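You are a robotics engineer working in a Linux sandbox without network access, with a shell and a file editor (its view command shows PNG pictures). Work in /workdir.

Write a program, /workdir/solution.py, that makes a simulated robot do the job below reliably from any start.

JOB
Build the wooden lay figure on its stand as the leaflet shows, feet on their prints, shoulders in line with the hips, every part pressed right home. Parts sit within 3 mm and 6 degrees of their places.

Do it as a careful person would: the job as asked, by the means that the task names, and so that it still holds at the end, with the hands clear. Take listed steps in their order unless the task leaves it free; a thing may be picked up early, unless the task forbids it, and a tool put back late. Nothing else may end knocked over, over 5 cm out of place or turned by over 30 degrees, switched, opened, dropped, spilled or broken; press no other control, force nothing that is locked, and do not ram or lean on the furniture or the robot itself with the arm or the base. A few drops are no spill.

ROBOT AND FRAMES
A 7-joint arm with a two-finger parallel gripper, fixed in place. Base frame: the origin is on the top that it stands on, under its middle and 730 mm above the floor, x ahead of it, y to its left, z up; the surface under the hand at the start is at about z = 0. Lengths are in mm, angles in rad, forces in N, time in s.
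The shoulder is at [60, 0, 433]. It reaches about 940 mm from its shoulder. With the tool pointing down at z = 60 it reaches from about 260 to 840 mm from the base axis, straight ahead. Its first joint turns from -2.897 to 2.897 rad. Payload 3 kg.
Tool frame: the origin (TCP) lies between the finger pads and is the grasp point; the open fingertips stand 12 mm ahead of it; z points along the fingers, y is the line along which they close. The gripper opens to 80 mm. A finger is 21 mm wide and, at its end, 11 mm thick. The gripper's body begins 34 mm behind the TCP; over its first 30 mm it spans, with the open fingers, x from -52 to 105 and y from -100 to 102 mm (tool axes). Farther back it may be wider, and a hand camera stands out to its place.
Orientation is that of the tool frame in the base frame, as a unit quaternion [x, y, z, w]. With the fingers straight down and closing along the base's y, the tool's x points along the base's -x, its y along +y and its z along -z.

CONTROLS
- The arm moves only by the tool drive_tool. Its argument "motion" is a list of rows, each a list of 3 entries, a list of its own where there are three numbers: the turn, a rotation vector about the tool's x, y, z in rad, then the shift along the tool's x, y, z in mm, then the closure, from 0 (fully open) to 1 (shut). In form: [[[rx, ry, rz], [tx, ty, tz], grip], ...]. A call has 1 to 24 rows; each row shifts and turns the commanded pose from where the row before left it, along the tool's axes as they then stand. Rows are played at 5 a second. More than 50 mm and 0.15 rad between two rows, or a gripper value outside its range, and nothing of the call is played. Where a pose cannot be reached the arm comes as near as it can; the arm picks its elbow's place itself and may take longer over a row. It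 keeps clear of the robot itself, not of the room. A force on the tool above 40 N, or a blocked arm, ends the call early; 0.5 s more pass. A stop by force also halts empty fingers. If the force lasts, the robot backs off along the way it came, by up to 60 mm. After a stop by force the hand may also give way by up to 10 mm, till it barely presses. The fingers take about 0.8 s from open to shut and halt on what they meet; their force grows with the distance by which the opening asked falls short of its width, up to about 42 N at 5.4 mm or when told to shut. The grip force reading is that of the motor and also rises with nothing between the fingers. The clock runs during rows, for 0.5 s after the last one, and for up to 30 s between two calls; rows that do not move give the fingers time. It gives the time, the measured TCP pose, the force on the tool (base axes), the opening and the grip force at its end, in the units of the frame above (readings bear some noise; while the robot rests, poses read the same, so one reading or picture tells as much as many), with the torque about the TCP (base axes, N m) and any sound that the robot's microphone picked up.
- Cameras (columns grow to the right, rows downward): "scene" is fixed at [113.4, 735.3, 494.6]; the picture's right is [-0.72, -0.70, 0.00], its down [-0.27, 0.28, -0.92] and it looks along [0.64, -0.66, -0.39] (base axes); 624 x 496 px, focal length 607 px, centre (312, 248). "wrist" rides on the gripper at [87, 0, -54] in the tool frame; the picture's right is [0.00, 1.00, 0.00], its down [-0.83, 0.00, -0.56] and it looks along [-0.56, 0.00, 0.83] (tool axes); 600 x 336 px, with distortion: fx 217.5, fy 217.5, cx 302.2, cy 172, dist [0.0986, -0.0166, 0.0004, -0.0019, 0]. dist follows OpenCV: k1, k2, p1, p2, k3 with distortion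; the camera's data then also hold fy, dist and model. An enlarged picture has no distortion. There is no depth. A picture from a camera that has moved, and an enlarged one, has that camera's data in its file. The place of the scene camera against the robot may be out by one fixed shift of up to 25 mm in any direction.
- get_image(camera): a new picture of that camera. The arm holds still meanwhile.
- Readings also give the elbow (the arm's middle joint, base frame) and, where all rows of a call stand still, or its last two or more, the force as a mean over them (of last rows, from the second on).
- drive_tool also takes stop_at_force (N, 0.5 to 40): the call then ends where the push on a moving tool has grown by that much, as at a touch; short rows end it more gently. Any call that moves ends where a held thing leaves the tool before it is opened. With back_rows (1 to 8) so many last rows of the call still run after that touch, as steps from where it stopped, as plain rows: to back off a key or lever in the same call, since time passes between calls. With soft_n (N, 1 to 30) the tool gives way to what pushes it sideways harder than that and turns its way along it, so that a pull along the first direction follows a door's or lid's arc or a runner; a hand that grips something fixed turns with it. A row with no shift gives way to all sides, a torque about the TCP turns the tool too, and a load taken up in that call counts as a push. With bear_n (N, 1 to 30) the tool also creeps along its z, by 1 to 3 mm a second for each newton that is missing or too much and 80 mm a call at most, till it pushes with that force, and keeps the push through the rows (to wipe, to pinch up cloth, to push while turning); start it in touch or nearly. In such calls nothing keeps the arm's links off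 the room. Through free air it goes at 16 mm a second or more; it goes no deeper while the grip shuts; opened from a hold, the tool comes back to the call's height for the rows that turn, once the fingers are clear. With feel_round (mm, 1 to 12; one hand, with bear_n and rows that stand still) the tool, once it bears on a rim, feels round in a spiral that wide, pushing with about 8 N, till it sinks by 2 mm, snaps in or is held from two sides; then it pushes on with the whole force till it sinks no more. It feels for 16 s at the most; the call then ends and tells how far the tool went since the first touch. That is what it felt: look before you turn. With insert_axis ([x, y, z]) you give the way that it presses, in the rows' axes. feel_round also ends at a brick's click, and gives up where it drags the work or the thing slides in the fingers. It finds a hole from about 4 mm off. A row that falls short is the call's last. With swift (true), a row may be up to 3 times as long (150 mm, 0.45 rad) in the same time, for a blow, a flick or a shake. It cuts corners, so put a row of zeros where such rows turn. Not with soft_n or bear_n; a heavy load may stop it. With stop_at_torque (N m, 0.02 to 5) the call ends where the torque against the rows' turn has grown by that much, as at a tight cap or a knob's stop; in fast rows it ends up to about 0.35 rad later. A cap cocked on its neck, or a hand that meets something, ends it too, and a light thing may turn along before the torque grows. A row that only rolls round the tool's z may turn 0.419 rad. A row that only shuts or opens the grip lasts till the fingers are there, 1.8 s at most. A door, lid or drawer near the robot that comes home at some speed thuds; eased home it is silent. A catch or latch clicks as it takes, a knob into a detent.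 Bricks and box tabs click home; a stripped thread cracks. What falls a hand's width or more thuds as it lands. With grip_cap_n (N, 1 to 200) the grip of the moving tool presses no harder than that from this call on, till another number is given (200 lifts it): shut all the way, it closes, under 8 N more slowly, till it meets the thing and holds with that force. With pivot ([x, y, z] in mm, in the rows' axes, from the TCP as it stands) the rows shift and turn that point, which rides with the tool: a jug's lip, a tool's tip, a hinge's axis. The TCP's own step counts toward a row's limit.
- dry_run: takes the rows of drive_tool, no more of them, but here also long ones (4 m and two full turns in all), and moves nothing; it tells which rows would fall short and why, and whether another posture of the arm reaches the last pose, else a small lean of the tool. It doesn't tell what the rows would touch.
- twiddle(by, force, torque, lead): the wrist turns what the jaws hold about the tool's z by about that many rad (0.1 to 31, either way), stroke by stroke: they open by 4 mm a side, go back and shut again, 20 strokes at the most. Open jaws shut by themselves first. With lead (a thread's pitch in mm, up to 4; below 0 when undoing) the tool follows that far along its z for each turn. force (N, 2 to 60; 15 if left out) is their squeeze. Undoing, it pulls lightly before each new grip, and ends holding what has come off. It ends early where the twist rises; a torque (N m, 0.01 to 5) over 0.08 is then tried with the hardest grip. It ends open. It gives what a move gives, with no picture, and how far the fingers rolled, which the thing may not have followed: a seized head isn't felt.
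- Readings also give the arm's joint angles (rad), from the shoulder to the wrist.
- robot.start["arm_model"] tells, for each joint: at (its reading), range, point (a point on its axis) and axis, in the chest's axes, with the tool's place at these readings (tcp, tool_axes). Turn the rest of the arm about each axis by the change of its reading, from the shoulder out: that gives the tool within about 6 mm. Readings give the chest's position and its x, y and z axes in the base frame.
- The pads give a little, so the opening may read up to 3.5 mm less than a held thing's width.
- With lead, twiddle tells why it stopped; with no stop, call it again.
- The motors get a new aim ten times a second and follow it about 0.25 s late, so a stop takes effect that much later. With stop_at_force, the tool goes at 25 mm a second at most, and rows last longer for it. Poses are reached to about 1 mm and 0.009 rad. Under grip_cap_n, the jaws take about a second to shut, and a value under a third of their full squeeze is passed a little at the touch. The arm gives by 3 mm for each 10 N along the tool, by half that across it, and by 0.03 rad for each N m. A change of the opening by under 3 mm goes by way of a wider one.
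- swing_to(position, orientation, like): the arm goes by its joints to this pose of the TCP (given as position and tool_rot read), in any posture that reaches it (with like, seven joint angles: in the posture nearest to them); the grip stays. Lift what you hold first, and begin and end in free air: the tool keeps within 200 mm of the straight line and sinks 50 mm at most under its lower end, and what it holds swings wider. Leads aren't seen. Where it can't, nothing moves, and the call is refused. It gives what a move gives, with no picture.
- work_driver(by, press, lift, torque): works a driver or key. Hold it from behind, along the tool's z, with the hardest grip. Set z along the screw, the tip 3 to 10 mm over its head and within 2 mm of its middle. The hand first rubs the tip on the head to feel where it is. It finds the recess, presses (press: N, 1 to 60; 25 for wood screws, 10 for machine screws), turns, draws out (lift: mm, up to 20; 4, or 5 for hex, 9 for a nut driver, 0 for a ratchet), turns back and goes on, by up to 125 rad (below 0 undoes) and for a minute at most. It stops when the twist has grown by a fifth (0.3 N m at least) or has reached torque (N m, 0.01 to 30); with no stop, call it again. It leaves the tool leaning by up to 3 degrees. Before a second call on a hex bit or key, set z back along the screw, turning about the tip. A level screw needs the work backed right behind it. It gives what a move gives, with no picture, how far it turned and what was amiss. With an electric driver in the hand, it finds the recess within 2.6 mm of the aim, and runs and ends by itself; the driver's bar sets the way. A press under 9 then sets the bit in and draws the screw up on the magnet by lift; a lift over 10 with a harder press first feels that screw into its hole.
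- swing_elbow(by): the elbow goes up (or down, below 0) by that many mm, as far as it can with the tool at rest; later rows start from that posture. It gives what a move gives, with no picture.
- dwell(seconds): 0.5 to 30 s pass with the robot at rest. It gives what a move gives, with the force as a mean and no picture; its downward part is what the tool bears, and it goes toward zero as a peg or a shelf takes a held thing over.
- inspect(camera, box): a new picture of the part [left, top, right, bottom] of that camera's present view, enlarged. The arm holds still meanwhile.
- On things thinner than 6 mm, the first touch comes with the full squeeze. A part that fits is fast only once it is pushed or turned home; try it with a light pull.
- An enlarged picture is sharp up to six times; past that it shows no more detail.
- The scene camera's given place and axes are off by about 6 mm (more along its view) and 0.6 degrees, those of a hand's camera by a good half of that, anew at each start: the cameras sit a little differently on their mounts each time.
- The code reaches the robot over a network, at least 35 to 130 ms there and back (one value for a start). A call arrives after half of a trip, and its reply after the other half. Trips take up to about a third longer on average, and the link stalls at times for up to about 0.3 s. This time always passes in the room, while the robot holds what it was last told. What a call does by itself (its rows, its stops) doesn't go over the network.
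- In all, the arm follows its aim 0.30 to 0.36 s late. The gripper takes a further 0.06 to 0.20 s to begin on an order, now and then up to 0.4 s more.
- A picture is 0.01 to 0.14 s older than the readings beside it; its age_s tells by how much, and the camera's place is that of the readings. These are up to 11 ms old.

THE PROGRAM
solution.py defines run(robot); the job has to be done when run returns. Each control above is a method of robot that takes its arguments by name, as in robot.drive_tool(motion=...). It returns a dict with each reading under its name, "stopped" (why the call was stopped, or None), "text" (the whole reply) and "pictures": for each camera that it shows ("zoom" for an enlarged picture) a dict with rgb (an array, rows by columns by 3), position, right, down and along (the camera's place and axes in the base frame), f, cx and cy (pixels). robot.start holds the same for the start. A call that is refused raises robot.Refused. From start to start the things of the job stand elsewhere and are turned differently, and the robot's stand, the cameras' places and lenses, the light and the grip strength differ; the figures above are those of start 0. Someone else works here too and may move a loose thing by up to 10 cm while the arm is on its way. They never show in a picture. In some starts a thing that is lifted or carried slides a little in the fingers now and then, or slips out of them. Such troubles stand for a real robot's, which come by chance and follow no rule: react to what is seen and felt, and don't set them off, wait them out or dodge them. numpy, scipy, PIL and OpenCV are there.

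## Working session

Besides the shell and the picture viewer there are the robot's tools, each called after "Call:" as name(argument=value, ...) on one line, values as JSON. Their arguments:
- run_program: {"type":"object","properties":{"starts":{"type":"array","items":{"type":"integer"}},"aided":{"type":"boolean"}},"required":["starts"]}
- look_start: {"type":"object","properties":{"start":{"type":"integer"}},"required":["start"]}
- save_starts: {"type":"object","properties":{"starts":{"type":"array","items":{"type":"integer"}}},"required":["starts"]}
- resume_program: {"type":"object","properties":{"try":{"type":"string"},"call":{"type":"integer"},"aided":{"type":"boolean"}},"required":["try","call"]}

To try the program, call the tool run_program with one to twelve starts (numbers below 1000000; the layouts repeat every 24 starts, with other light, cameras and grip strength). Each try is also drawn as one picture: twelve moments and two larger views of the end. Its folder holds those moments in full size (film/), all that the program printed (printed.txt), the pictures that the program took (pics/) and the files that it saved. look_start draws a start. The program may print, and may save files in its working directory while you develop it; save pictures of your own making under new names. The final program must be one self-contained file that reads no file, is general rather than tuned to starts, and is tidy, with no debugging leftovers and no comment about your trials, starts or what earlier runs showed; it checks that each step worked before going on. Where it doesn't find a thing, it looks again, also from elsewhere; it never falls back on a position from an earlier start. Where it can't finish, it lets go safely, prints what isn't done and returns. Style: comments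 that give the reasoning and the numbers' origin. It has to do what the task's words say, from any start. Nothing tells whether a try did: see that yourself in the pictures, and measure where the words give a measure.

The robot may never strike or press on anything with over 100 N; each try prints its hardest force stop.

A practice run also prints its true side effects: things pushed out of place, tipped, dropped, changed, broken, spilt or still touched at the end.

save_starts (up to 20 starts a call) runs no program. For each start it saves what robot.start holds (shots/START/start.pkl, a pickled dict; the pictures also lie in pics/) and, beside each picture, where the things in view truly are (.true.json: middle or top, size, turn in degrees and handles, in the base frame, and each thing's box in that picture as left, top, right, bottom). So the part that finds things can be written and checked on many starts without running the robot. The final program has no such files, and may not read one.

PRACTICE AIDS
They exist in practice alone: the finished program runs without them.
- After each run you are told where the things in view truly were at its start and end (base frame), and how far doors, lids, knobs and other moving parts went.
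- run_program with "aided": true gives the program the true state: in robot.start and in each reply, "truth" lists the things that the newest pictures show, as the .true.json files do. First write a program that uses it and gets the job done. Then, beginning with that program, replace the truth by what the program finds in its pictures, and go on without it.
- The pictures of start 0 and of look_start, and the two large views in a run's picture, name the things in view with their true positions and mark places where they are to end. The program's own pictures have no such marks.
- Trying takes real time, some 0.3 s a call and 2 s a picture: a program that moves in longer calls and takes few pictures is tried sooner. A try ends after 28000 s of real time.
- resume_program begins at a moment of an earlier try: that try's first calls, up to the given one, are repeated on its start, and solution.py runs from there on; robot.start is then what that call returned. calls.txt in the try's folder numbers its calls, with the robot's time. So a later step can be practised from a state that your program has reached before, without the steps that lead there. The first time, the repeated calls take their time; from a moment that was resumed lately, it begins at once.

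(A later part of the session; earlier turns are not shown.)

```bash
cd /workdir && cat src/e_space.py src/f_find.py src/g_parts.py
```

```text
# ---------------------------------------------------------------------------
# Keeping clear of things.
# ---------------------------------------------------------------------------
FAR = 30.0   # clearances are not told apart beyond this
ROOMY = 14.0  # enough for a swing, which may stray some mm from the posture asked for
TIGHT = 2.5  # the least for a straight move: a part's place and the hand's are each good to about 1 mm
CRUISE = TABLE_LEVEL + 100  # swings pass over the tallest loose part (82 mm), in case one has been moved


def box_gaps(x, y, z, boxes):
    """The distance of each point from the nearest of the boxes; 0 inside."""
    squares = 0
    for along, (low, high) in zip((x, y, z), boxes.T.astype(np.float32)):
        squares = squares + np.maximum(np.maximum(low[:, None] - along, along - high[:, None]), 0) ** 2
    return np.sqrt(squares.min(0))


def gaps_to_hand(x, y, z, opening):
    """For points in the tool frame."""
    return np.minimum(box_gaps(x, abs(y) - np.float32(opening / 2), z, FINGER_BOXES), box_gaps(x, y, z, PALM_BOXES))


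@cache
def hand_corners(opening):
    finger = FINGER_BOXES + [0, opening / 2, 0]
    return np.concatenate([grid(*corners.T) for corners in (*finger, *finger * [1, -1, 1], *PALM_BOXES)])


def on_mat(points, margin=0.0):
    """For points in the bench's frame."""
    within = (points[..., :2] > MAT_LOW - margin) & (points[..., :2] < MAT_HIGH + margin)
    return within[..., 0] & within[..., 1]


class Space:
    """What the robot has to keep clear of: the table, the mat and clouds of points, each with a margin."""

    def __init__(self, kinematics, bench, clouds):
        self.kinematics, self.to_bench = kinematics, inv(bench)
        points = np.concatenate([points for points, _ in clouds])
        self.columns = np.ascontiguousarray(points.T, np.float32)
        self.margins = np.concatenate([np.full(len(points), margin) for points, margin in clouds])
        self.tree, self.sparse = cKDTree(points), cKDTree(thin(points, 10))

    def plus(self, points):
        """The same with one more obstacle for the hand, too small to matter to the arm."""
        more = copy(self)
        more.columns = np.hstack([self.columns, np.float32(points.T)])
        more.margins = np.r_[self.margins, np.zeros(len(points))]
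        return more

    def height(self, points):
        local = apply(self.to_bench, points)
        return local[..., 2] - np.where(on_mat(local, 1), MAT_LEVEL, TABLE_LEVEL)

    def hand_gap(self, tool, opening):
        back = inv(tool).astype(np.float32)
        x, y, z = back[:3, :3] @ self.columns + back[:3, 3:]
        # All of the hand lies within 120 mm of the tool's axis, and near the fingertips within 70 mm.
        near = np.flatnonzero((z < 13 + FAR) & (x * x + y * y < np.where(z < -3, *np.float32([120 + FAR, 70 + FAR]) ** 2)))
        gaps = gaps_to_hand(x[near], y[near], z[near], opening) - self.margins[near]
        # Brushing the table does no harm, so it may come nearer than other things.
        return min(gaps.min(initial=FAR), self.height(apply(tool, hand_corners(opening))).min() + 1.5)

    def load_gap(self, tool, load):
        """`load` is the skin of a held part in the tool frame."""
        points = apply(tool, load)
        gaps, k = self.tree.query(points, distance_upper_bound=FAR)
        return min((gaps - self.margins[np.minimum(k, len(self.margins) - 1)]).min(), self.height(points).min(), FAR)

    def link_gaps(self, q):
        """Forearm and wrist, as balls of 62 mm: the links' 55 mm and half the spacing of the sparse points."""
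        _, points, axes = self.kinematics.forward(q)
        elbow, wrist, last = points[:, 3], points[:, 4], points[:, 6]
        last = last + axes[:, 6] * ((wrist - last) * axes[:, 6]).sum(1, keepdims=True)
        balls = [wrist + share * (elbow - wrist) for share in (0, 0.15, 0.3, 0.45, 0.6, 0.8)]
        balls += [b + side * 65 * axes[:, 5] for b in balls[:3] for side in (-1, 1)] + [last, (wrist + last) / 2]
        balls = np.stack(balls, 1)
        gaps = np.minimum(self.sparse.query(balls, distance_upper_bound=62 + FAR)[0], self.height(balls))
        return np.minimum(gaps.min(1) - 62, FAR)

    def gap(self, tool, opening, load=None):
        return min(self.hand_gap(tool, opening), FAR if load is None else self.load_gap(tool, load))

    def in_the_open(self, tool, opening, load=None, slack=0.0):
        points = np.concatenate([hand_corners(opening)] + ([] if load is None else [load]))
        return (apply(self.to_bench @ tool, points)[:, 2].min() > CRUISE - slack
                and self.gap(tool, opening, load) > ROOMY + 2 - slack)

    def way_out(self, tool, q, opening, load=None, first=None):
        """The end (pose, posture) of a straight move from a tight place into the open, or None."""
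        back = -tool[:3, 2]
        ways = [back, EZ, back + EZ] + [np.r_[np.cos(a), np.sin(a), up] for up in (3.5, 1.7, 0.7) for a in circle(8)]
        least = min(self.gap(tool, opening, load) - 0.5, 4)
        for way in unit(np.array(ways if first is None else [first] + ways)):
            distance = 3
            while distance < 240:
                end = shift(*way * distance) @ tool
                gap = self.gap(end, opening, load)
                if gap < least:
                    break
                if distance > 25 and gap > ROOMY and self.in_the_open(end, opening, load):
                    postures, strain = self.kinematics.solve([shift(*way * distance / 2) @ tool, end], q)
                    if (np.isfinite(strain).all() and abs(postures - q).max() < 0.9
                            and (self.link_gaps(postures) > [4, ROOMY]).all()):
                        return end, postures[1]
                    break
                distance += np.clip(gap - least, min(distance, 7), 15)
        return None

    def can_swing(self, a, b, opening, load, least):
        # No point of the hand goes more than about 12 mm between two postures that are checked.
        count = int(abs(b - a) @ [900, 900, 500, 600, 330, 330, 130] / 12) + 2
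        postures = np.linspace(a, b, count)
        if self.link_gaps(postures).min() < least:
            return False
        tools = self.kinematics.forward(postures)[0]
        if tools[:, 2, 3].min() < tools[[0, -1], 2, 3].min() - 15:
            return False  # it would sag toward the parts
        order = np.argsort(np.arange(count) % 5, kind="stable")  # a coarse pass first finds most faults
        return all(self.gap(tool, opening, load) >= least for tool in tools[order])

    def route(self, start, end, opening, load=None):
        """Postures to swing through from one to another, as low as is clear; None if there is no way."""
        ends = np.array([start, end])
        tools = self.kinematics.forward(ends)[0]
        least = min(ROOMY - 2, min(self.gap(t, opening, load) for t in tools) - 1.5, self.link_gaps(ends).min() - 1.5)
        known = {}

        def clear(a, b):
            key = a.tobytes() + b.tobytes()
            if key not in known:
                known[key] = self.can_swing(a, b, opening, load, least)
            return known[key]

        def lifted(k, level):
            goal = shift(0, 0, max(level - tools[k, 2, 3], 0)) @ tools[k]
            return self.kinematics.solve(goal, ends[k])[0][0]  # the nearest posture will do

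        if clear(start, end):
            return [end]
        levels = np.arange(tools[:, 2, 3].min() + 45, 520, 45)
        for level in levels:
            up, over = lifted(0, level), lifted(1, level)
            for stops in ([up], [over], [up, over]):
                if all(map(clear, [start] + stops, stops + [end])):
                    return stops + [end]
        # Beside or under something: try detours through postures near the two ends, and high between them.
        chance = np.random.default_rng(0)
        firsts, lasts = [], []
        for _ in range(40):
            for found, home in ((firsts, start), (lasts, end)):
                q = home + chance.normal([0, -0.25, 0, 0, 0, 0, 0], [0.3, 0.25, 0.1, 0.35, 0.3, 0.3, 0.5])
                q = np.clip(q, self.kinematics.low, self.kinematics.high)
                if clear(home, q):
                    found.append(q)
            for a, b in [(a, b) for a in firsts[-4:] for b in lasts[-4:]]:
                high = (a + b) / 2 - [0, 0.3, 0, 0.2, 0, 0, 0]
                for stops in ([a, b], [a, high, b]):
                    if all(map(clear, stops, stops[1:])):
                        return stops + [end]
        return None


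# ---------------------------------------------------------------------------
# Finding things in pictures, without knowing where they are.
# ---------------------------------------------------------------------------
FLAT = (8, 8, 0.3, 0.002, 0.002, 0.2)  # the doubt in the pose of a thing that stands on a known level
FIXED = (0.01, 0.01, 0.01, 1e-5, 1e-5, 1e-5)


def warmth(view):
    """log(red / blue): hardly changed by shade. The table is about 0.45 above the mat, wood 0.7 or more."""
    return np.log((view.smooth[..., 0] + 8) / (view.smooth[..., 2] + 8))


def sample(view, image, points):
    """The image's values where the points show, NaN where they don't."""
    pixels = view.project(points)
    column, row = np.moveaxis(np.clip(np.round(pixels), 0, view.size - 1).astype(int), -1, 0)
    return np.where(view.shows(pixels), image[row, column], np.nan)


def ring(a, b, z, count=16):
    return np.c_[a * np.cos(circle(count)), b * np.sin(circle(count)), np.full(count, z)]


def best_fit(shape, starts, views, searches, doubt, others=(), **options):
    """Fit from each of the starting poses and keep the best."""
    bodies = [Body(shape, start, doubt, **options) for start in starts]
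    for body in bodies:
        fit([body], views, searches, others)
    return max(bodies, key=lambda body: body.support)


def spot_stand(view, around, span):
    """The middle of a warm disc of the stand's size with the cool mat all round it, or None."""
    places = grid(np.arange(-span, span, 7.0) + around[0], np.arange(-span, span, 7.0) + around[1], [-TABLE_LEVEL])
    image = warmth(view)
    # Quartiles, since parts or a finger may cover some of either ring.
    inside = np.percentile(sample(view, image, places[:, None] + ring(48, 48, 0)), 25, axis=1)
    outside = np.percentile(sample(view, image, places[:, None] + ring(82, 82, MAT_LEVEL)), 70, axis=1)
    rise = np.nan_to_num(inside - outside)
    likely = np.flatnonzero(rise > 0.45)
    if not len(likely):
        return None
    best = places[likely[np.argmax((rise - outside)[likely])]]  # the leaflet's discs have warmer surroundings
    return places[likely][norm(places[likely] - best) < 30].mean(0)


def find_leaflet(views, bench):
    """The leaflet's pose, behind the mat where its two dark drawings fit best, or None."""
    x, y, yaw = grid(np.arange(-280, 281, 8), MAT_LOW[1] - np.arange(0, 140, 7), np.arange(-0.3, 0.31, 0.04)).T
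    places = bench @ turn(np.outer(yaw, EZ))
    places[:, :3, 3] = apply(bench, np.c_[x, y, np.full(len(x), TABLE_LEVEL)])
    total = 0
    for middle_x, middle_z, a, b in DRAWINGS:
        on_board = LEAFLET_LEAN @ shift(middle_x, 0, middle_z) @ swing(EZ, EY)
        rings = apply(on_board, np.r_[ring(a - 7, b - 7, 0, 10), ring(a + 7, b + 7, 0, 10)])
        points = rings @ places[:, :3, :3].swapaxes(1, 2) + places[:, None, :3, 3]
        for view in views:
            light = sample(view, np.log(view.smooth.mean(2) + 8), points)
            total = total + np.clip(np.nan_to_num(light[:, 10:] - light[:, :10]), -0.5, 0.5).mean(1)
    board = best_fit(LEAFLET, [places[np.argmax(total)]], views, (10, 5, 3), FLAT)
    return board.pose if board.support > 0.35 else None


# ---------------------------------------------------------------------------
# Finding the loose parts: which pixels show wood, what volume fits those
# pixels in all the views, and which part in which pose fits that volume.
# ---------------------------------------------------------------------------
class Part(Body):
    """A piece of the figure. `sure` says whether its kind and pose are beyond doubt."""

    def __init__(self, kind, where, doubt=FIXED, held=False):
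        super().__init__(SHAPES[kind], where, doubt, held, shift(*SHAPES[kind].centre))
        self.kind, self.sure, self.likely, self.merit = kind, False, False, 0.0

    def middle(self):
        return apply(self.pose, self.shape.centre)

    def twins(self, count=12):
        """Poses in which it looks just the same."""
        spins = circle({"foot": 1, "arm": 1, "pelvis": 2, "chest": 2}.get(self.kind, count))
        if len(spins) == count:  # a round part: begin with its y level, as fingers would close on it
            spins = spins + np.arctan2(self.pose[2, 1], self.pose[2, 0])
        return self.pose @ turn(np.outer(spins, EZ))

    def like(self, other, within):
        """Whether the other is of its kind and has no point more than `within` mm from its place on this one."""
        corners = np.c_[self.shape.corners, np.ones(len(self.shape.corners))].T
        return self.kind == other.kind and np.linalg.norm((self.twins(36) - other.pose) @ corners, axis=1).max(1).min() < within


def floor_under(points):
    """The level of the mat or the table under points in the bench's frame."""
    return np.where(on_mat(points), MAT_LEVEL, TABLE_LEVEL)


def table_edges(views, bench):
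    """The table's low and high corner in the bench's frame: beyond its edges the colour changes."""
    table, images = np.array([MAT_LOW - 400.0, MAT_HIGH + 400.0]), [warmth(view) for view in views]
    beyond = np.arange(14, 300, 3)
    for side, axis in ((1, 0), (1, 1), (0, 0)):  # the fourth edge is hidden by the leaflet
        edge = (MAT_LOW, MAT_HIGH)[side][axis] + (2 * side - 1) * beyond
        lines = grid(edge, np.linspace(MAT_LOW[1 - axis], MAT_HIGH[1 - axis], 40), [TABLE_LEVEL])
        lines = apply(bench, lines[:, [axis, 1 - axis, 2]]).reshape(len(beyond), -1, 3)
        colours = np.concatenate([sample(view, image, lines) for view, image in zip(views, images)], 1)
        rise = colours - colours[0]
        changed = (rise > 0.12).sum(1) > 0.6 * np.isfinite(rise).sum(1) + 5
        if changed.any():
            table[side, axis] = edge[np.argmax(changed)]
    return table


def evidence(view, bench, table, fixtures):
    """For each pixel: up to 1 if it shows loose wood, down to -1 if it shows none, 0 if there is no telling."""
    pixels = np.dstack(np.meshgrid(*map(np.arange, view.size)))
    high, low = (apply(inv(bench), view.on_level(pixels, bench[2, 3] + z)) for z in (MAT_LEVEL, TABLE_LEVEL))
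    covered, misleading = np.zeros((2, *pixels.shape[:2]), np.uint8)
    for shape, where in hand_blockers(view) + [(b.shape, b.place_in(view)) for b in fixtures]:
        if shape is not LEAFLET:
            view.draw(shape, where, mask=covered)
        if shape is not RACK:
            view.draw(shape, where, mask=misleading)
    covered, misleading = (cv2.dilate(mask, np.ones((5, 5))) > 0 for mask in (covered, misleading))
    desk = ((low[..., :2] > table[0] + 5) & (low[..., :2] < table[1] - 5)).all(-1) & ~misleading
    image, light = warmth(view), view.smooth[..., 1]
    mat, bare = on_mat(high, -5) & ~covered, desk & ~on_mat(high, 12) & ~covered
    if (mat | bare).sum() < 3000:
        return np.zeros(image.shape, np.float32)
    plain = np.percentile(image[bare], 30) if bare.sum() > 1500 else np.percentile(image[mat], 30) + 0.38
    # Shade warms the table a little and glare cools it, so its warmth is taken at each brightness.
    levels = np.arange(0, 256, 10)
    curve = [image[bare & (abs(light - level) < 6)] for level in levels]
    curve = [min(np.percentile(c, 40), plain + 0.12 * (1 - level / 255)) if len(c) > 100 else plain
             for c, level in zip(curve, levels)]
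    lead = np.interp(light, [110, 255], [0.38, 0.1])  # wood is that much warmer than an equally bright table
    wood = (image - np.interp(light, levels, curve) - 0.45 * lead) / (0.25 * lead)
    if mat.sum() > 1500:  # on the dark mat, brightness gives away even the wood that glare has bleached
        dark, cool = np.percentile(light[mat], 50), np.percentile(image[mat], 40)
        wood = np.where(mat, np.maximum((image - cool - 0.5) / 0.15, (light - 0.5 * dark - 115) / 25), wood)
    wood = cv2.morphologyEx(np.clip(wood, -1, 1).astype(np.float32), cv2.MORPH_CLOSE, np.ones((5, 5)))  # pins, slots
    return np.where(wood > 0, wood * desk, wood * ~covered * np.where(light > 240, 0.4, 1)).astype(np.float32)


class Hull:
    """A grid in the bench's frame: near 1 where all the views see wood, near -1 where some see none."""

    CELL = 2.5

    def __init__(self, views, maps, bench, low, high):
        self.origin = np.array(low, float)
        count = ((np.array(high) - low) / self.CELL).astype(int) + 1
        sums = np.zeros((*count[::-1], 2), np.float32)
        for view, wood in zip(views, maps):
            both = np.dstack([np.maximum(wood, 0), np.maximum(-wood, 0)])
            lens = np.array([[view.f, 0, view.middle[0]], [0, view.f, view.middle[1]], [0, 0, 1]])
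            for k in range(count[2]):
                level = inv(view.eye) @ bench @ shift(*self.origin + k * self.CELL * EZ)
                sums[k] += cv2.warpPerspective(both, lens @ (level[:3, [0, 1, 3]] * [self.CELL, self.CELL, 1]),
                                               count[:2].tolist(), flags=cv2.INTER_LINEAR | cv2.WARP_INVERSE_MAP)
        yes, no = sums.T
        # Two views must agree on wood, and one clear sight through a cell outweighs two of wood.
        self.values = np.full(count, -1, np.float32)
        self.values[1:-1, 1:-1, 1:-1] = ((yes - 2.5 * no - 1.2) / (yes + 2.5 * no + 1.2))[1:-1, 1:-1, 1:-1]

    def at(self, points):
        cells = np.moveaxis(np.round((points - self.origin) / self.CELL).astype(int), -1, 0)
        return self.values.ravel()[np.ravel_multi_index(cells, self.values.shape, mode="clip")]

    @staticmethod
    def matters(blob):
        """A lump of over 0.8 cm3 (the neck has 2.3) that doesn't float."""
        return len(blob) * Hull.CELL ** 3 > 800 and blob[:, 2].min() < MAT_LEVEL + 20

    def blobs(self):
        """The points of each lump, the largest first."""
        labels = ndimage.label(self.values > 0.1)[0]
        points, mine = np.argwhere(labels) * self.CELL + self.origin, labels[labels > 0]
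        return sorted(filter(self.matters, (points[mine == k] for k in np.unique(mine))), key=len, reverse=True)

    def search(self, shape, lie, blob, chance):
        """The pose, at rest and about as `lie` has it, in which the shape fills the most of the blob: (mm3, pose).

        Each round keeps the best of a few hundred poses and scatters new ones round them.
        """
        core, middle, count = shape.core, shape.core.mean(0), 300
        spins = turn(np.outer(chance.uniform(0, 2 * np.pi, count), EZ))
        rots = (spins @ turn(chance.normal(0, 0.25, (count, 3)) * (chance.random((count, 1)) < 0.5)) @ lie)[:, :3, :3]
        places = blob[chance.integers(len(blob), size=count)]
        places[::2] = blob.mean(0) + chance.normal(0, 2, (count // 2, 3))
        for scatter in np.geomspace(1, 0.15, 9):
            low = (shape.corners - middle) @ rots.swapaxes(1, 2) + places[:, None]
            places[:, 2] += (floor_under(low) - low[..., 2]).max(1)
            filled = self.at((core - middle) @ rots.swapaxes(1, 2) + places[:, None]).mean(1)
            best = np.argsort(-filled)[:15]
            found = filled[best[0]] * shape.volume, pose(rots[best[0]], places[best[0]]) @ shift(*-middle)
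            noise = scatter * chance.normal(size=(count, 6)) * (np.arange(count) >= len(best))[:, None]
            parents = np.resize(best, count)
            rots, places = turn(0.25 * noise[:, 3:])[:, :3, :3] @ rots[parents], places[parents] + 4 * noise[:, :3]
        return found


def lies(kind):
    """The ways in which a part can come to rest."""
    on_back, on_side = turn(np.pi / 2 * EX), turn(np.pi / 2 * EY)
    if kind == "arm":
        return [on_back, inv(on_back), turn(2 * EY), turn(-2 * EY)]
    return [np.eye(4), on_back] + {"foot": [on_side, inv(on_side)], "pelvis": [on_side], "chest": [on_side]}.get(kind, [])


class Finder:
    """Explains the wood in a set of views, part by part."""

    def __init__(self, views, bench, table, fixtures, chance):
        self.views, self.bench, self.known, self.chance = views, bench, list(fixtures), chance
        self.maps = [evidence(view, bench, table, fixtures) for view in views]

    def explain(self, part):
        self.known.append(part)
        for view, wood in zip(self.views, self.maps):
            wood[(cv2.dilate(view.draw(part.shape, part.pose), np.ones((3, 3))) > 0) & (wood > 0)] = 0

    def nearest_views(self, point, count):
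        usable = [v for v in self.views if v.shows(v.project(point), 5) and not hidden(v, point[None], hand_blockers(v))]
        return sorted(usable, key=lambda view: view.grain(point))[:count]

    def rate(self, kind, where):
        """The part, fitted from a first guess. Its merit grows with the wooden pixels that it accounts for."""
        part = Part(kind, where, (3, 3, 3, 0.15, 0.15, 0.15))
        fit([part], self.nearest_views(part.middle(), 6), (4, 2.5, 1.5), self.known)
        inside = np.concatenate([wood[view.draw(part.shape, part.pose, (LIGHT, DARK)) > 0] * view.grain(part.middle())
                                 for view, wood in zip(self.views, self.maps)])
        part.merit = inside.sum() * part.support
        part.likely = part.support > 0.42 and inside.sum() > 0.25 * abs(inside).sum() + 30
        return part

    def readings(self, hull, blob, kinds):
        """The parts and poses that the blob may be, the best first."""
        guesses = [(*hull.search(SHAPES[kind], lie, blob, self.chance), kind) for kind in kinds for lie in lies(kind)
                   if SHAPES[kind].volume < 3.5 * len(blob) * hull.CELL ** 3]
        guesses.sort(key=lambda guess: -guess[0])
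        tried = []
        for _, where, kind in guesses[:6]:
            # A hull hardly tells a part's two ends apart, so it is also tried turned round.
            middle = shift(*apply(where, SHAPES[kind].core.mean(0)))
            flips = [HALF_TURN] if kind == "foot" or kind != "arm" and where[2, 2] < 0.7 else []
            for flip in [np.eye(4)] + flips:
                start = Part(kind, self.bench @ middle @ flip @ inv(middle) @ where)
                if not any(start.like(other, 3) for other in tried):
                    tried.append(start)
        return sorted((self.rate(start.kind, start.pose) for start in tried), key=lambda part: -part.merit)

    def find(self, wanted, expected, low, high):
        """Parts for the list of kinds, as far as they are found, and the points of the lumps left over."""
        sites, strays = [], []
        for guess in expected:  # these need no search if they are still there
            part = self.rate(guess.kind, guess.pose)
            if part.likely and part.support > 0.5 and part.like(guess, 6):
                sites.append([part])
                self.explain(part)
        blobs = Hull(self.views, self.maps, self.bench, low, high).blobs()
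        while blobs:
            blob = blobs.pop(0)
            hull = Hull(self.views, self.maps, self.bench, blob.min(0) - 25, blob.max(0) + 25)
            blob = blob[hull.at(blob) > 0.1]  # what the parts found so far leave of it
            if Hull.matters(blob):
                site = [part for part in self.readings(hull, blob, set(wanted)) if part.likely]
                if site:
                    sites.append(site)
                    self.explain(site[0])
                    blobs.append(blob)
                else:
                    strays.append(apply(self.bench, blob))
        # The kit is known, so each site gets the kind that suits the whole best.
        choices = [[next((part for part in site if part.kind == kind), None) for kind in wanted] for site in sites]
        worth = np.reshape([[part.merit if part else 0 for part in row] for row in choices], (len(sites), len(wanted)))
        chosen = {i: choices[i][j] for i, j in zip(*linear_sum_assignment(-worth)) if choices[i][j]}
        for i, part in chosen.items():
            rival = max((other.merit for other in sites[i] if not other.like(part, 5)), default=0)
            part.sure = part.support > 0.6 and rival < 0.8 * part.merit
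        strays += [apply(site[0].pose, site[0].shape.skin) for i, site in enumerate(sites) if i not in chosen]
        return list(chosen.values()), strays
```

```bash
cd /workdir && cat src/h_world.py src/i_plan.py
```

```text
# ---------------------------------------------------------------------------
# What stands where, and how to go and look.
# ---------------------------------------------------------------------------
@cache
def figure_shape(built):
    lofts = [(apply(np.frombuffer(place).reshape(4, 4), rings), stuff)
             for kind, place in built for rings, stuff in SHAPES[kind].lofts]
    return Shape(PRINTS.lofts + DISC.lofts + lofts)


class World:
    def __init__(self, robot):
        self.robot, self.chance = robot, np.random.default_rng(0)
        self.bench = self.leaflet = self.held = None
        self.table = np.array([MAT_LOW - 400, MAT_HIGH + 40.0])  # in the bench's frame, till its edges are seen
        self.built = []  # (kind, place on the stand) of the parts that are home
        self.loose, self.strays, self.scene_aligned = None, [], False
        self.shunned = []  # tool poses at which something went wrong

    def fixtures(self):
        """All but the loose parts, as bodies."""
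        things = [(DISC, self.bench), (RACK, self.bench), (PLATE, np.eye(4))]
        things += [] if self.leaflet is None else [(LEAFLET, self.leaflet)]
        return [Body(shape, where, FIXED) for shape, where in things] + [
            Part(kind, self.bench @ place) for kind, place in self.built]

    def space(self, without=()):
        # Big things are sampled more coarsely, and get a margin for that.
        margins = {DISC: 1.0, RACK: 1.0, PLATE: 3.0, LEAFLET: 7.0}
        bodies = [b for b in self.fixtures() + (self.loose or []) if b not in without]
        clouds = [(apply(b.pose, b.shape.skin), margins.get(b.shape, 0.0)) for b in bodies]
        clouds += [(apply(self.bench, PRINTS.skin), 0.0), (apply(self.bench, MAT_RIM), -1.0)]
        clouds += [(points, 2.0) for points in self.strays]
        if self.leaflet is None:  # it may stand anywhere behind the mat
            wall = apply(LEAFLET_LEAN, grid(np.arange(-500, 501, 12), [0], np.arange(0, 310, 12)))
            clouds.append((apply(self.bench, wall + [0, MAT_LOW[1] - 5, TABLE_LEVEL]), 7.0))
        if self.loose is None:  # so may the parts, up to the height of the arms on their rack
            lid = grid(np.arange(-420, 421, 14), np.arange(-260, 261, 14), [RACK_TOP[2, 3] + 10])
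            clouds.append((apply(self.bench, lid), 7.0))
        # The room is unknown beyond the leaflet's back and the table's far end: keep out of there.
        heights = np.arange(0, 600, 20)
        fence = np.r_[grid(np.arange(-500, 501, 20), [MAT_LOW[1] - 270], heights),
                      grid([MAT_HIGH[0] + 170], np.arange(-420, 301, 20), heights)]
        return Space(self.robot.kinematics, self.bench, clouds + [(apply(self.bench, fence), 10.0)])

    def load(self):
        return None if self.held is None else apply(self.held.pose, self.held.shape.sparse_skin)

    def step_clear(self, space, first=None):
        """Move straight out into the open, unless the hand is there already."""
        robot = self.robot
        if not space.in_the_open(robot.tool, robot.opening, self.load(), slack=4):
            out = space.way_out(robot.tool, robot.q, robot.opening, self.load(), first)
            goal = out[0] if out else shift(*(40 * unit(EZ - robot.tool[:3, 2]))) @ robot.tool
            if not robot.drive(goal, 10):
                raise Trouble(f"the way out was stopped ({robot.stopped})")

    def travel(self, space, goal, q):
        robot = self.robot
        self.step_clear(space)
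        stops = space.route(robot.q, q, robot.opening, self.load())
        if stops is None:
            raise Trouble("there is no clear way for the arm")
        for stop in stops[:-1]:
            robot.swing(robot.kinematics.forward(stop[None])[0][0], stop)
        robot.swing(goal, q)

    def viewpoints(self, space, targets, distance, blockers):
        """Random clear poses that aim the wrist camera at a target: (pose, posture, cost, targets in sight)."""
        robot, count = self.robot, 320
        aims = targets[self.chance.integers(len(targets), size=count)]
        # Far out the tool has to lean outward, and close in toward the base, to be within reach.
        outward = np.cross(unit(aims * [1, 1, 0]), EZ) * np.interp(norm(aims[:, :2]), [200, 400, 700, 900],
                                                                   [-0.4, 0, 0, 0.5])[:, None]
        lean = outward + self.chance.normal(0, [0.25, 0.25, 0], (count, 3))
        tools = turn(lean) @ turn(np.outer(self.chance.uniform(0, 2 * np.pi, count), EZ)) @ DOWN
        sights = unit(self.chance.uniform([-0.4, -0.45, 1], [0.4, 0.25, 1], (count, 3)))  # above the fingers
        reach = apply(robot.mount, sights * distance * self.chance.uniform(0.9, 1.25, (count, 1)))
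        tools[:, :3, 3] = aims - (tools[:, :3, :3] @ reach[..., None])[..., 0]
        postures, strain = robot.kinematics.solve(tools)
        found = []
        for k in np.flatnonzero(np.isfinite(strain) & (space.link_gaps(postures) > ROOMY + 5)):
            if not space.in_the_open(tools[k], robot.opening, self.load(), slack=-3):
                continue
            view = View("wrist", robot.lenses["wrist"], tools[k] @ robot.mount, tools[k], robot.opening)
            seen = view.shows(view.project(targets), 12)
            held = [] if self.held is None else [(self.held.shape, tools[k] @ self.held.pose)]
            seen[seen] = ~hidden(view, targets[seen], hand_blockers(view) + held + blockers)
            found.append((tools[k], postures[k], strain[k] + norm(lean[k]), seen))
        return found

    def look_round(self, targets, distance, count, half=None, without=None, on_table=True, calibrating=False):
        """Pictures of the targets from `count` places, chosen to tell the most about where they are."""
        robot, space = self.robot, self.space()
        self.step_clear(space)
        blockers = [(b.shape, b.pose) for b in self.fixtures() + (self.loose or []) if b is not without]
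        options = []
        for tool, q, cost, seen in self.viewpoints(space, targets, distance, blockers):
            eye = tool @ robot.mount
            rays = targets - eye[:3, 3]
            if on_table:  # against the wooden floor a part hardly shows
                worth = seen * np.where(self.over_table(eye[:3, 3], rays), 1, 0.15)
            else:
                worth = seen * 1.0
            # How the picture of each target moves with the target, and with the camera on its mount.
            across = (np.eye(3) - unit(rays)[:, None] * unit(rays)[..., None]) * (
                worth * distance / norm(rays))[:, None, None]
            if calibrating:
                turning = np.cross(rays[:, None], eye[:3, :3].T).swapaxes(1, 2) / distance
                across = np.concatenate([across, across @ eye[:3, :3], across @ turning], 2)
            options.append((tool, q, cost, across.swapaxes(1, 2) @ across))
        chosen, known = [], 0.02 * np.eye(9 if calibrating else 3)
        for _ in range(min(count, len(options))):
            visited = [robot.q] + [option[1] for option in chosen]
            gains = [np.linalg.slogdet(known + info)[1].mean() - 0.1 * cost - 0.03 * abs(q - visited).max(1).min()
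                     for _, q, cost, info in options]
            chosen.append(options.pop(int(np.argmax(gains))))
            known = known + chosen[-1][3]
        views = []
        while chosen:
            tool, q, _, _ = chosen.pop(int(np.argmin([abs(option[1] - robot.q).sum() for option in chosen])))
            try:
                self.travel(space, tool, q)
            except Trouble:
                if robot.stopped:
                    raise
                continue  # the other pictures will have to do
            views.append(robot.look(None if half is None else targets.mean(0), half))
        if not views:
            raise Trouble("there is no place to look from")
        return views

    def over_table(self, eye, rays):
        """Which rays end on the table."""
        ends = eye + rays * (self.bench[2, 3] + TABLE_LEVEL - eye[2]) / np.minimum(rays[..., 2:], -1e-3)
        local = apply(inv(self.bench), ends)[..., :2]
        return ((local > self.table[0]) & (local < self.table[1])).all(-1)

    def figure(self, doubt):
        """The stand and what is built on it, as one body."""
        return Body(figure_shape(tuple((kind, place.tobytes()) for kind, place in self.built)), self.bench, doubt)

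    def find_stand(self):
        """Look for the stand from where the hand is; failing that, from higher up and facing other ways."""
        robot = self.robot
        for roll in (None, None, -0.8, -2.4, 0.8, -3.3, 1.8):
            if roll is not None:
                q = np.r_[robot.q[:6], roll]
                robot.swing(robot.kinematics.forward(q[None])[0][0], q)
            middle = spot_stand(robot.look(), robot.tool[:3, 3], 650)
            if middle is not None:
                views = [robot.look(middle, 75)]
                disc = best_fit(DISC, [shift(*middle)], views, (12, 6, 3), FLAT)
                stand = best_fit(PRINTS, [shift(*disc.pose[:3, 3]) @ turn(a * EZ) for a in circle(18)], views,
                                 (4, 2, 1), (2, 2, *FLAT[2:]))
                if stand.support > 0.45:
                    self.bench = stand.pose
                    return
            if robot.tool[2, 3] < 400:
                robot.drive(shift(0, 0, 420 - robot.tool[2, 3]) @ robot.tool, 40)
        raise Trouble("the stand is nowhere to be seen")

    def calibrate_wrist(self):
        """Find the camera's true place on the hand from pictures of the stand's prints."""
        views = self.look_round(self.bench[None, :3, 3] + [0, 0, 10], 205, 6, half=55, calibrating=True)
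        stand = Body(Shape(PRINTS.lofts + DISC.lofts), self.bench, (8, 8, 2, 0.003, 0.003, 0.05))
        first = fit([stand], views, (9, 5), cameras={"wrist": (4, 4, 4, 0.01, 0.01, 0.01)})["wrist"]
        stand.shape = PRINTS
        second = fit([stand], views, (3, 1.5, 0.8, 0.5), cameras={"wrist": (3, 3, 3, 0.01, 0.01, 0.01)})["wrist"]
        if stand.support < 0.55:
            raise Trouble("the stand's prints don't fit the pictures")
        self.robot.mount = self.robot.mount @ first @ second
        self.bench = shift(*stand.pose[:3, 3]) @ turn(heading(stand.pose) * EZ)

    def find_leaflet(self):
        wall = apply(LEAFLET_LEAN, grid(np.arange(-320, 321, 80), [0], [50, 220])) + [0, MAT_LOW[1] - 45, TABLE_LEVEL]
        self.leaflet = find_leaflet(self.look_round(apply(self.bench, wall), 380, 3, on_table=False), self.bench)

    def wanted(self):
        """The kinds of the parts that should be lying about."""
        kinds = [kind for kind, places in STEPS for _ in places]
        for kind in [kind for kind, _ in self.built] + ([self.held.kind] if self.held else []):
            kinds.remove(kind)
        return kinds

    def survey(self):
        """Find all the loose parts: from all round, then from nearby where in doubt."""
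        wanted = self.wanted()
        for reach in (45, 160):  # how far beyond the mat to search
            low, high = np.maximum(MAT_LOW - reach, self.table[0]), np.minimum(MAT_HIGH + reach, self.table[1])
            targets = apply(self.bench, grid(*map(np.arange, low, high, (40, 40)), [TABLE_LEVEL + 20]))
            covered = [b.shape.inside(apply(inv(b.pose), targets), 5) for b in self.fixtures()]
            views = self.look_round(targets[~np.any(covered, 0)], 280, 10)
            self.check_bench(views)
            self.table = table_edges(views, self.bench)
            region = np.r_[low - 60, TABLE_LEVEL - 3], np.r_[high + 60, RACK_TOP[2, 3]]
            self.identify(views, wanted, region)
            doubts = [part.middle() for part in self.loose if not part.sure]
            if len(self.loose) < len(wanted):
                doubts += [points.mean(0) for points in self.strays[:4]]
            for point in doubts:
                views += self.look_round(point[None], 200, 3, half=60)
            if doubts:
                self.identify(views, wanted, region)
            if len(self.loose) == len(wanted):
                return

    def identify(self, views, wanted, region):
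        expected = [part for part in self.loose or [] if part.sure and part.kind != "arm"]
        expected += [Part("arm", self.bench @ slot) for slot in RACK_SLOTS if "arm" in wanted]
        finder = Finder(views, self.bench, self.table, self.fixtures(), self.chance)
        self.loose, self.strays = finder.find(wanted, expected, *region)

    def check_bench(self, views):
        """The bench is loose too; find it anew if it is no longer where it was."""
        figure = self.figure(FLAT)
        fit([figure], views, (5, 2.5), self.fixtures()[1:3])
        if figure.support < 0.4 or norm((figure.pose - self.bench)[:3, 3]) > 2:
            raise Trouble("the bench has moved")

    def align_scene(self):
        """Find the scene camera's true place from the things that the wrist camera has measured."""
        robot = self.robot
        views = [robot.look(camera="scene"), robot.look(self.bench[:3, 3], 130, "scene")]
        seen = spot_stand(views[0], self.bench[:3, 3], 110)
        if seen is None:
            return
        for view in views:
            view.eye = shift(*self.bench[:3, 3] - seen) @ view.eye
        things = [self.figure(FIXED), Body(MAT, self.bench, FIXED), Body(RACK, self.bench, FIXED)]
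        things += [Part(part.kind, part.pose, (0.4, 0.4, 0.4, 1e-5, 1e-5, 1e-5)) for part in self.loose if part.sure]
        fit(things, views, (14, 9, 6, 4, 2.5, 1.5), cameras={"scene": (25, 25, 25, 0.015, 0.015, 0.015)})
        self.scene_aligned = np.median([thing.support for thing in things if thing.seen > 20] or [0]) > 0.45
        if self.scene_aligned:
            robot.scene_eye = views[0].eye

    def close_views(self, point, half):
        """Enlarged pictures from where the hand is, and from the side if the scene camera can be trusted."""
        cameras = ["wrist", "scene"] if self.scene_aligned else ["wrist"]
        return [self.robot.look(point, half, camera) for camera in cameras]


# ---------------------------------------------------------------------------
# Choosing a grip with which a part can be both taken and put in its place.
# ---------------------------------------------------------------------------
def holds(kind):
    """Where a part has two opposite faces for the pads: (pose with y along the closing line, width, cost)."""
    if kind == "arm":
        found = [(shift(*SHOULDER) @ turn(a * EZ) @ DOWN, 17.6, 0) for a in circle(2)]
        # Farther from the peg, a slight turn in the fingers moves it more.
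        for a, b, share, width, cost in ((SHOULDER, ELBOW, 0.4, 15.2, 0.4), (SHOULDER, ELBOW, 0.6, 14.2, 0.6),
                                         (ELBOW, WRIST, 0.38, 12.9, 1.5)):
            along = shift(*a + share * (b - a)) @ swing(EZ, b - a)
            found += [(along @ turn(c * EZ), width, cost) for c in circle(12)]
        return found
    # The widest ring near the top (height, width, spin, cost), so that the squeeze has no slope to act on.
    rings = {"foot": [(16.4, 15.1, a, 0) for a in circle(12)], "shin": [(40, 18, 0, 0)], "thigh": [(50, 22.8, 0, 0)],
             "pelvis": [(10, 32.8, 0, 0), (8, 52.2, np.pi / 2, 1)], "waist": [(8.5, 25.8, 0, 0)],
             "chest": [(27, 33.8, 0, 0), (39, 54.5, np.pi / 2, 1)], "neck": [(11, 13.4, 0, 0)],
             "head": [(20, 25.3, 0, 0)]}[kind]
    if kind != "head":  # the pin is a last resort: a short slide and the part is gone
        rings += [(HEIGHT[kind] + 5, 5, a, 1.5) for a in circle(12)[:{"foot": 12, "pelvis": 6, "chest": 6}.get(kind, 1)]]
    return [(shift(0, 0, z) @ turn(a * EZ) @ DOWN, width, cost) for z, width, a, cost in rings]


# Where on the pad the part is touched (x, z, cost): the nearer to its border, the sooner it is lost.
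CONTACTS = sorted(((x, z, (x / 7) ** 2 + ((z - GROOVE) / 7) ** 2) for x in (0, -3, 3, -6, 6)
                   for z in (GROOVE, 5, 7, 8.5, 10, 11)), key=lambda contact: contact[2])


def outward(kind, pose_):
    """The way to leave by: an upright arm moves aside as it rises, so that its hand stays clear."""
    return EZ + pose_[:3, 0] if kind == "arm" and pose_[2, 2] > 0.9 else EZ


class Stop:
    """Where the hand holds a part at rest, with its ways in and out when empty and when laden."""

    def __init__(self, place, tool, opening, empty, laden, cost):
        self.place, self.tool, self.opening, self.empty, self.laden, self.cost = place, tool, opening, empty, laden, cost


class Site:
    """The poses that a part has, or may be given, at one end of a move; each with a cost."""

    def __init__(self, world, part, places, costs=0.0, lift=5.0):
        self.kind, self.shape, self.places, self.lift = part.kind, part.shape, np.array(places), lift
        self.costs, self.shunned = np.broadcast_to(costs, len(places)), np.reshape(world.shunned, (-1, 4, 4))
        self.space, self.kinematics = world.space(without=[part]), world.robot.kinematics

    def leaning(self, grip):
        """The cost of each place with that grip, from the tool's attitude alone: best upright, with level pads."""
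        tools = self.places @ grip
        down, askew = -tools[:, 2, 2], abs(tools[:, 2, 1])
        sane = (down > -0.2) & (askew < 0.55) & (self.space.height(tools[:, :3, 3] - 180 * tools[:, :3, 2]) > 60)
        return np.where(sane, self.costs + 1.2 * (1 - down) + 2 * askew, np.inf)

    def reach(self, grip, width):
        """Postures and costs for each place; inf where the arm can't get or the hand plainly has no room."""
        tools, costs = self.places @ grip, self.leaning(grip)
        for k in np.flatnonzero(costs < np.inf):
            tried = (norm((self.shunned - tools[k])[:, :3, 3]) < 25) & (norm(rotvec(inv(self.shunned) @ tools[k])) < 0.3)
            costs[k] += 2.5 * tried.sum() if self.space.hand_gap(tools[k] @ shift(0, 0, -16), width + 8) > 0 else np.inf
        postures, strains = np.zeros((len(tools), 7)), np.full(len(tools), np.inf)
        near_base = norm((tools[:, :3, 3] - 200 * tools[:, :3, 2] - self.kinematics.points[0])[:, :2]) < 270
        # Close to the base, a rolled forearm puts the wrist beside the tool instead of between it and the column.
        for twists, allowed in (([0], True), ([-2.4, -1.2, 1.2, 2.4], near_base)):
            left = np.repeat(np.flatnonzero((costs < np.inf) & (strains == np.inf) & allowed), len(twists))
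            if len(left):
                q, strain = self.kinematics.solve(tools[left], twist=np.resize(twists, len(left)))
                strain += np.where(self.space.link_gaps(q) > 5, 0.5 * (len(twists) > 1), np.inf)
                order = np.argsort(-strain)  # the best is written last
                postures[left[order]], strains[left[order]] = q[order], strain[order]
        return postures, costs + strains

    def stop(self, grip, width, reach, limit=np.inf):
        """The cheapest clear way to hold the part here with that grip, if there is one that costs under `limit`."""
        best, load, (postures, costs) = None, apply(inv(grip), self.shape.sparse_skin), reach
        for k in np.argsort(costs):
            tool, lifted = self.places[k] @ grip, shift(0, 0, self.lift) @ self.places[k] @ grip
            if costs[k] >= limit:
                break
            for opening, price in ((min(width + 16, FULLY_OPEN), 0), (width + 8, 0.4)):
                gap = self.space.hand_gap(tool, opening)
                cost = costs[k] + price + 1.5 * max(0, 1 - gap / 8) ** 2
                if gap < TIGHT or cost >= limit:
                    continue
                (q,), (strain,) = self.kinematics.solve(tool, postures[k])
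                if strain == np.inf or self.space.hand_gap(lifted, width) < TIGHT:
                    break
                laden = self.space.way_out(lifted, q, width, load, outward(self.kind, self.places[k]))
                empty = laden and self.space.plus(apply(self.places[k], self.shape.skin)).way_out(tool, q, opening)
                if empty:
                    best, limit = Stop(self.places[k], tool, opening, empty, laden, cost), cost - 0.1
                    break
        return best


class Move:
    """The cheapest grip for taking a part from one site to another; `cost` is inf if none is under `limit`."""

    TILTS = np.radians([0, *np.outer([12, 24, 35, 45, 57, 70, 90, 105, 120], [1, -1]).ravel()])
    # In a corner the fingers may have to come askew; closing, they turn the light part to suit them.
    SKEWS = [(np.eye(4), 0.0)] + [(turn(np.radians(angle) * axis), 1.5 + angle / 15)
                                  for angle in (14, 28, 42) for axis in (EX, -EX, EZ, -EZ)]

    def __init__(self, part, source, target, limit):
        self.part, self.cost, self.limit = part, np.inf, limit
        queue, ticket = [], count()
        for (hold, width, cost), tilt in product(holds(part.kind), self.TILTS):
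            final = hold @ turn(tilt * EY)
            leaving = target.leaning(final).min()
            for skew, price in self.SKEWS if leaving < np.inf else []:
                first = hold @ skew @ turn(tilt * EY)
                # Askew, the part spans more of a pad's 20 mm.
                wide = (width + 20 * np.sqrt(1 - min(skew[1, 1], 1) ** 2)) / skew[1, 1]
                queue.append((cost + price + source.leaning(first).min() + leaving, next(ticket),
                              (first, final, wide, width, cost + price), None))
        # Best first: a grip is looked at more closely only while it may still beat the best one so far.
        heapq.heapify(queue)
        reaches = {}
        while queue and queue[0][0] < self.limit:
            _, _, option, detail = heapq.heappop(queue)
            first, final, wide, width, cost = option
            if detail:
                self.consider(source, target, *option, *detail)
            elif wide < FULLY_OPEN - 8 and (taking := source.reach(first, wide))[1].min() < np.inf:
                if final.tobytes() not in reaches:
                    reaches[final.tobytes()] = target.reach(final, width)
                leaving = reaches[final.tobytes()]
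                for x, z, price in CONTACTS:
                    heapq.heappush(queue, (cost + price + taking[1].min() + leaving[1].min(), next(ticket), option,
                                           (np.array([x, 0, z]), price, taking, leaving)))

    def consider(self, source, target, first, final, wide, width, cost, contact, price, taking, leaving):
        first, final, cost = first @ shift(*-contact), final @ shift(*-contact), cost + price
        # The rest of the part has to stay 0.8 mm clear of the fingers, but for a bulge of 0.5 mm beside the touch.
        if gaps_to_hand(*apply(inv(final), self.part.shape.skin).T, width + 2.6).min() < 0.8:
            return
        take = source.stop(first, wide, taking, self.limit - cost - leaving[1].min())
        leave = take and target.stop(final, width, leaving, self.limit - cost - take.cost)
        if leave:
            self.first, self.final, self.width, self.contact, self.take, self.leave = first, final, width, contact, take, leave
            self.cost = cost + take.cost + leave.cost
            self.limit = self.cost - 0.25  # a slightly better one isn't worth the search


def source_of(world, part):
    racked = part.kind == "arm" and apply(inv(world.bench), part.pose[:3, 3])[2] > RACK_TOP[2, 3] - 10
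    return Site(world, part, part.twins(24), lift=PEG_LENGTH + 5 if racked else 5)


def hover_height(kind):
    """With its bore or peg 4 mm clear of the figure."""
    return (PEG_LENGTH if kind == "arm" else PIN_LENGTH) + 4


def homes_of(world, part, homes):
    places = np.concatenate([Part(part.kind, world.bench @ home).twins(24) for home in homes])
    return Site(world, part, places, lift=hover_height(part.kind))


def parking_for(world, part):
    """Free spots on the mat within easy reach: upright if that can be done, else lying."""
    spots = apply(world.bench, grid(*map(np.arange, MAT_LOW + 45, MAT_HIGH - 40, (15, 15)), [MAT_LEVEL]))
    space = world.space()
    tall = cKDTree(space.columns.T[space.columns[2] > spots[0, 2] + 5, :2])
    room = np.minimum(tall.query(spots[:, :2])[0], 110)
    # The arm is nimblest about 500 mm out, and the hand needs 150 mm from the figure to lean any way.
    worth = room - 0.3 * abs(norm(spots[:, :2]) - 500) - np.maximum(170 - norm(spots - world.bench[:3, 3]), 0)
    worth[room < part.shape.radius + 8] = -np.inf
    places, costs = [], []
    for rank in range(2):
        spot = spots[np.argmax(worth)]
        worth[norm(spots - spot) < 70] -= 100
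        for lie in lies(part.kind)[:2] if part.kind == "arm" else lies(part.kind):
            for twin in Part(part.kind, lie).twins(2)[:1 if lie[2, 2] > 0.9 else 2]:
                resting = shift(*-apply(twin, part.shape.centre) * [1, 1, 0]) @ twin
                resting = shift(0, 0, -apply(resting, part.shape.corners)[:, 2].min()) @ resting
                places += [shift(*spot) @ turn(a * EZ) @ resting for a in circle(8)]
                costs += [0.4 * rank + (0 if lie[2, 2] > 0.9 else 2)] * 8
    return Site(world, part, places, np.array(costs) - min(costs))
```

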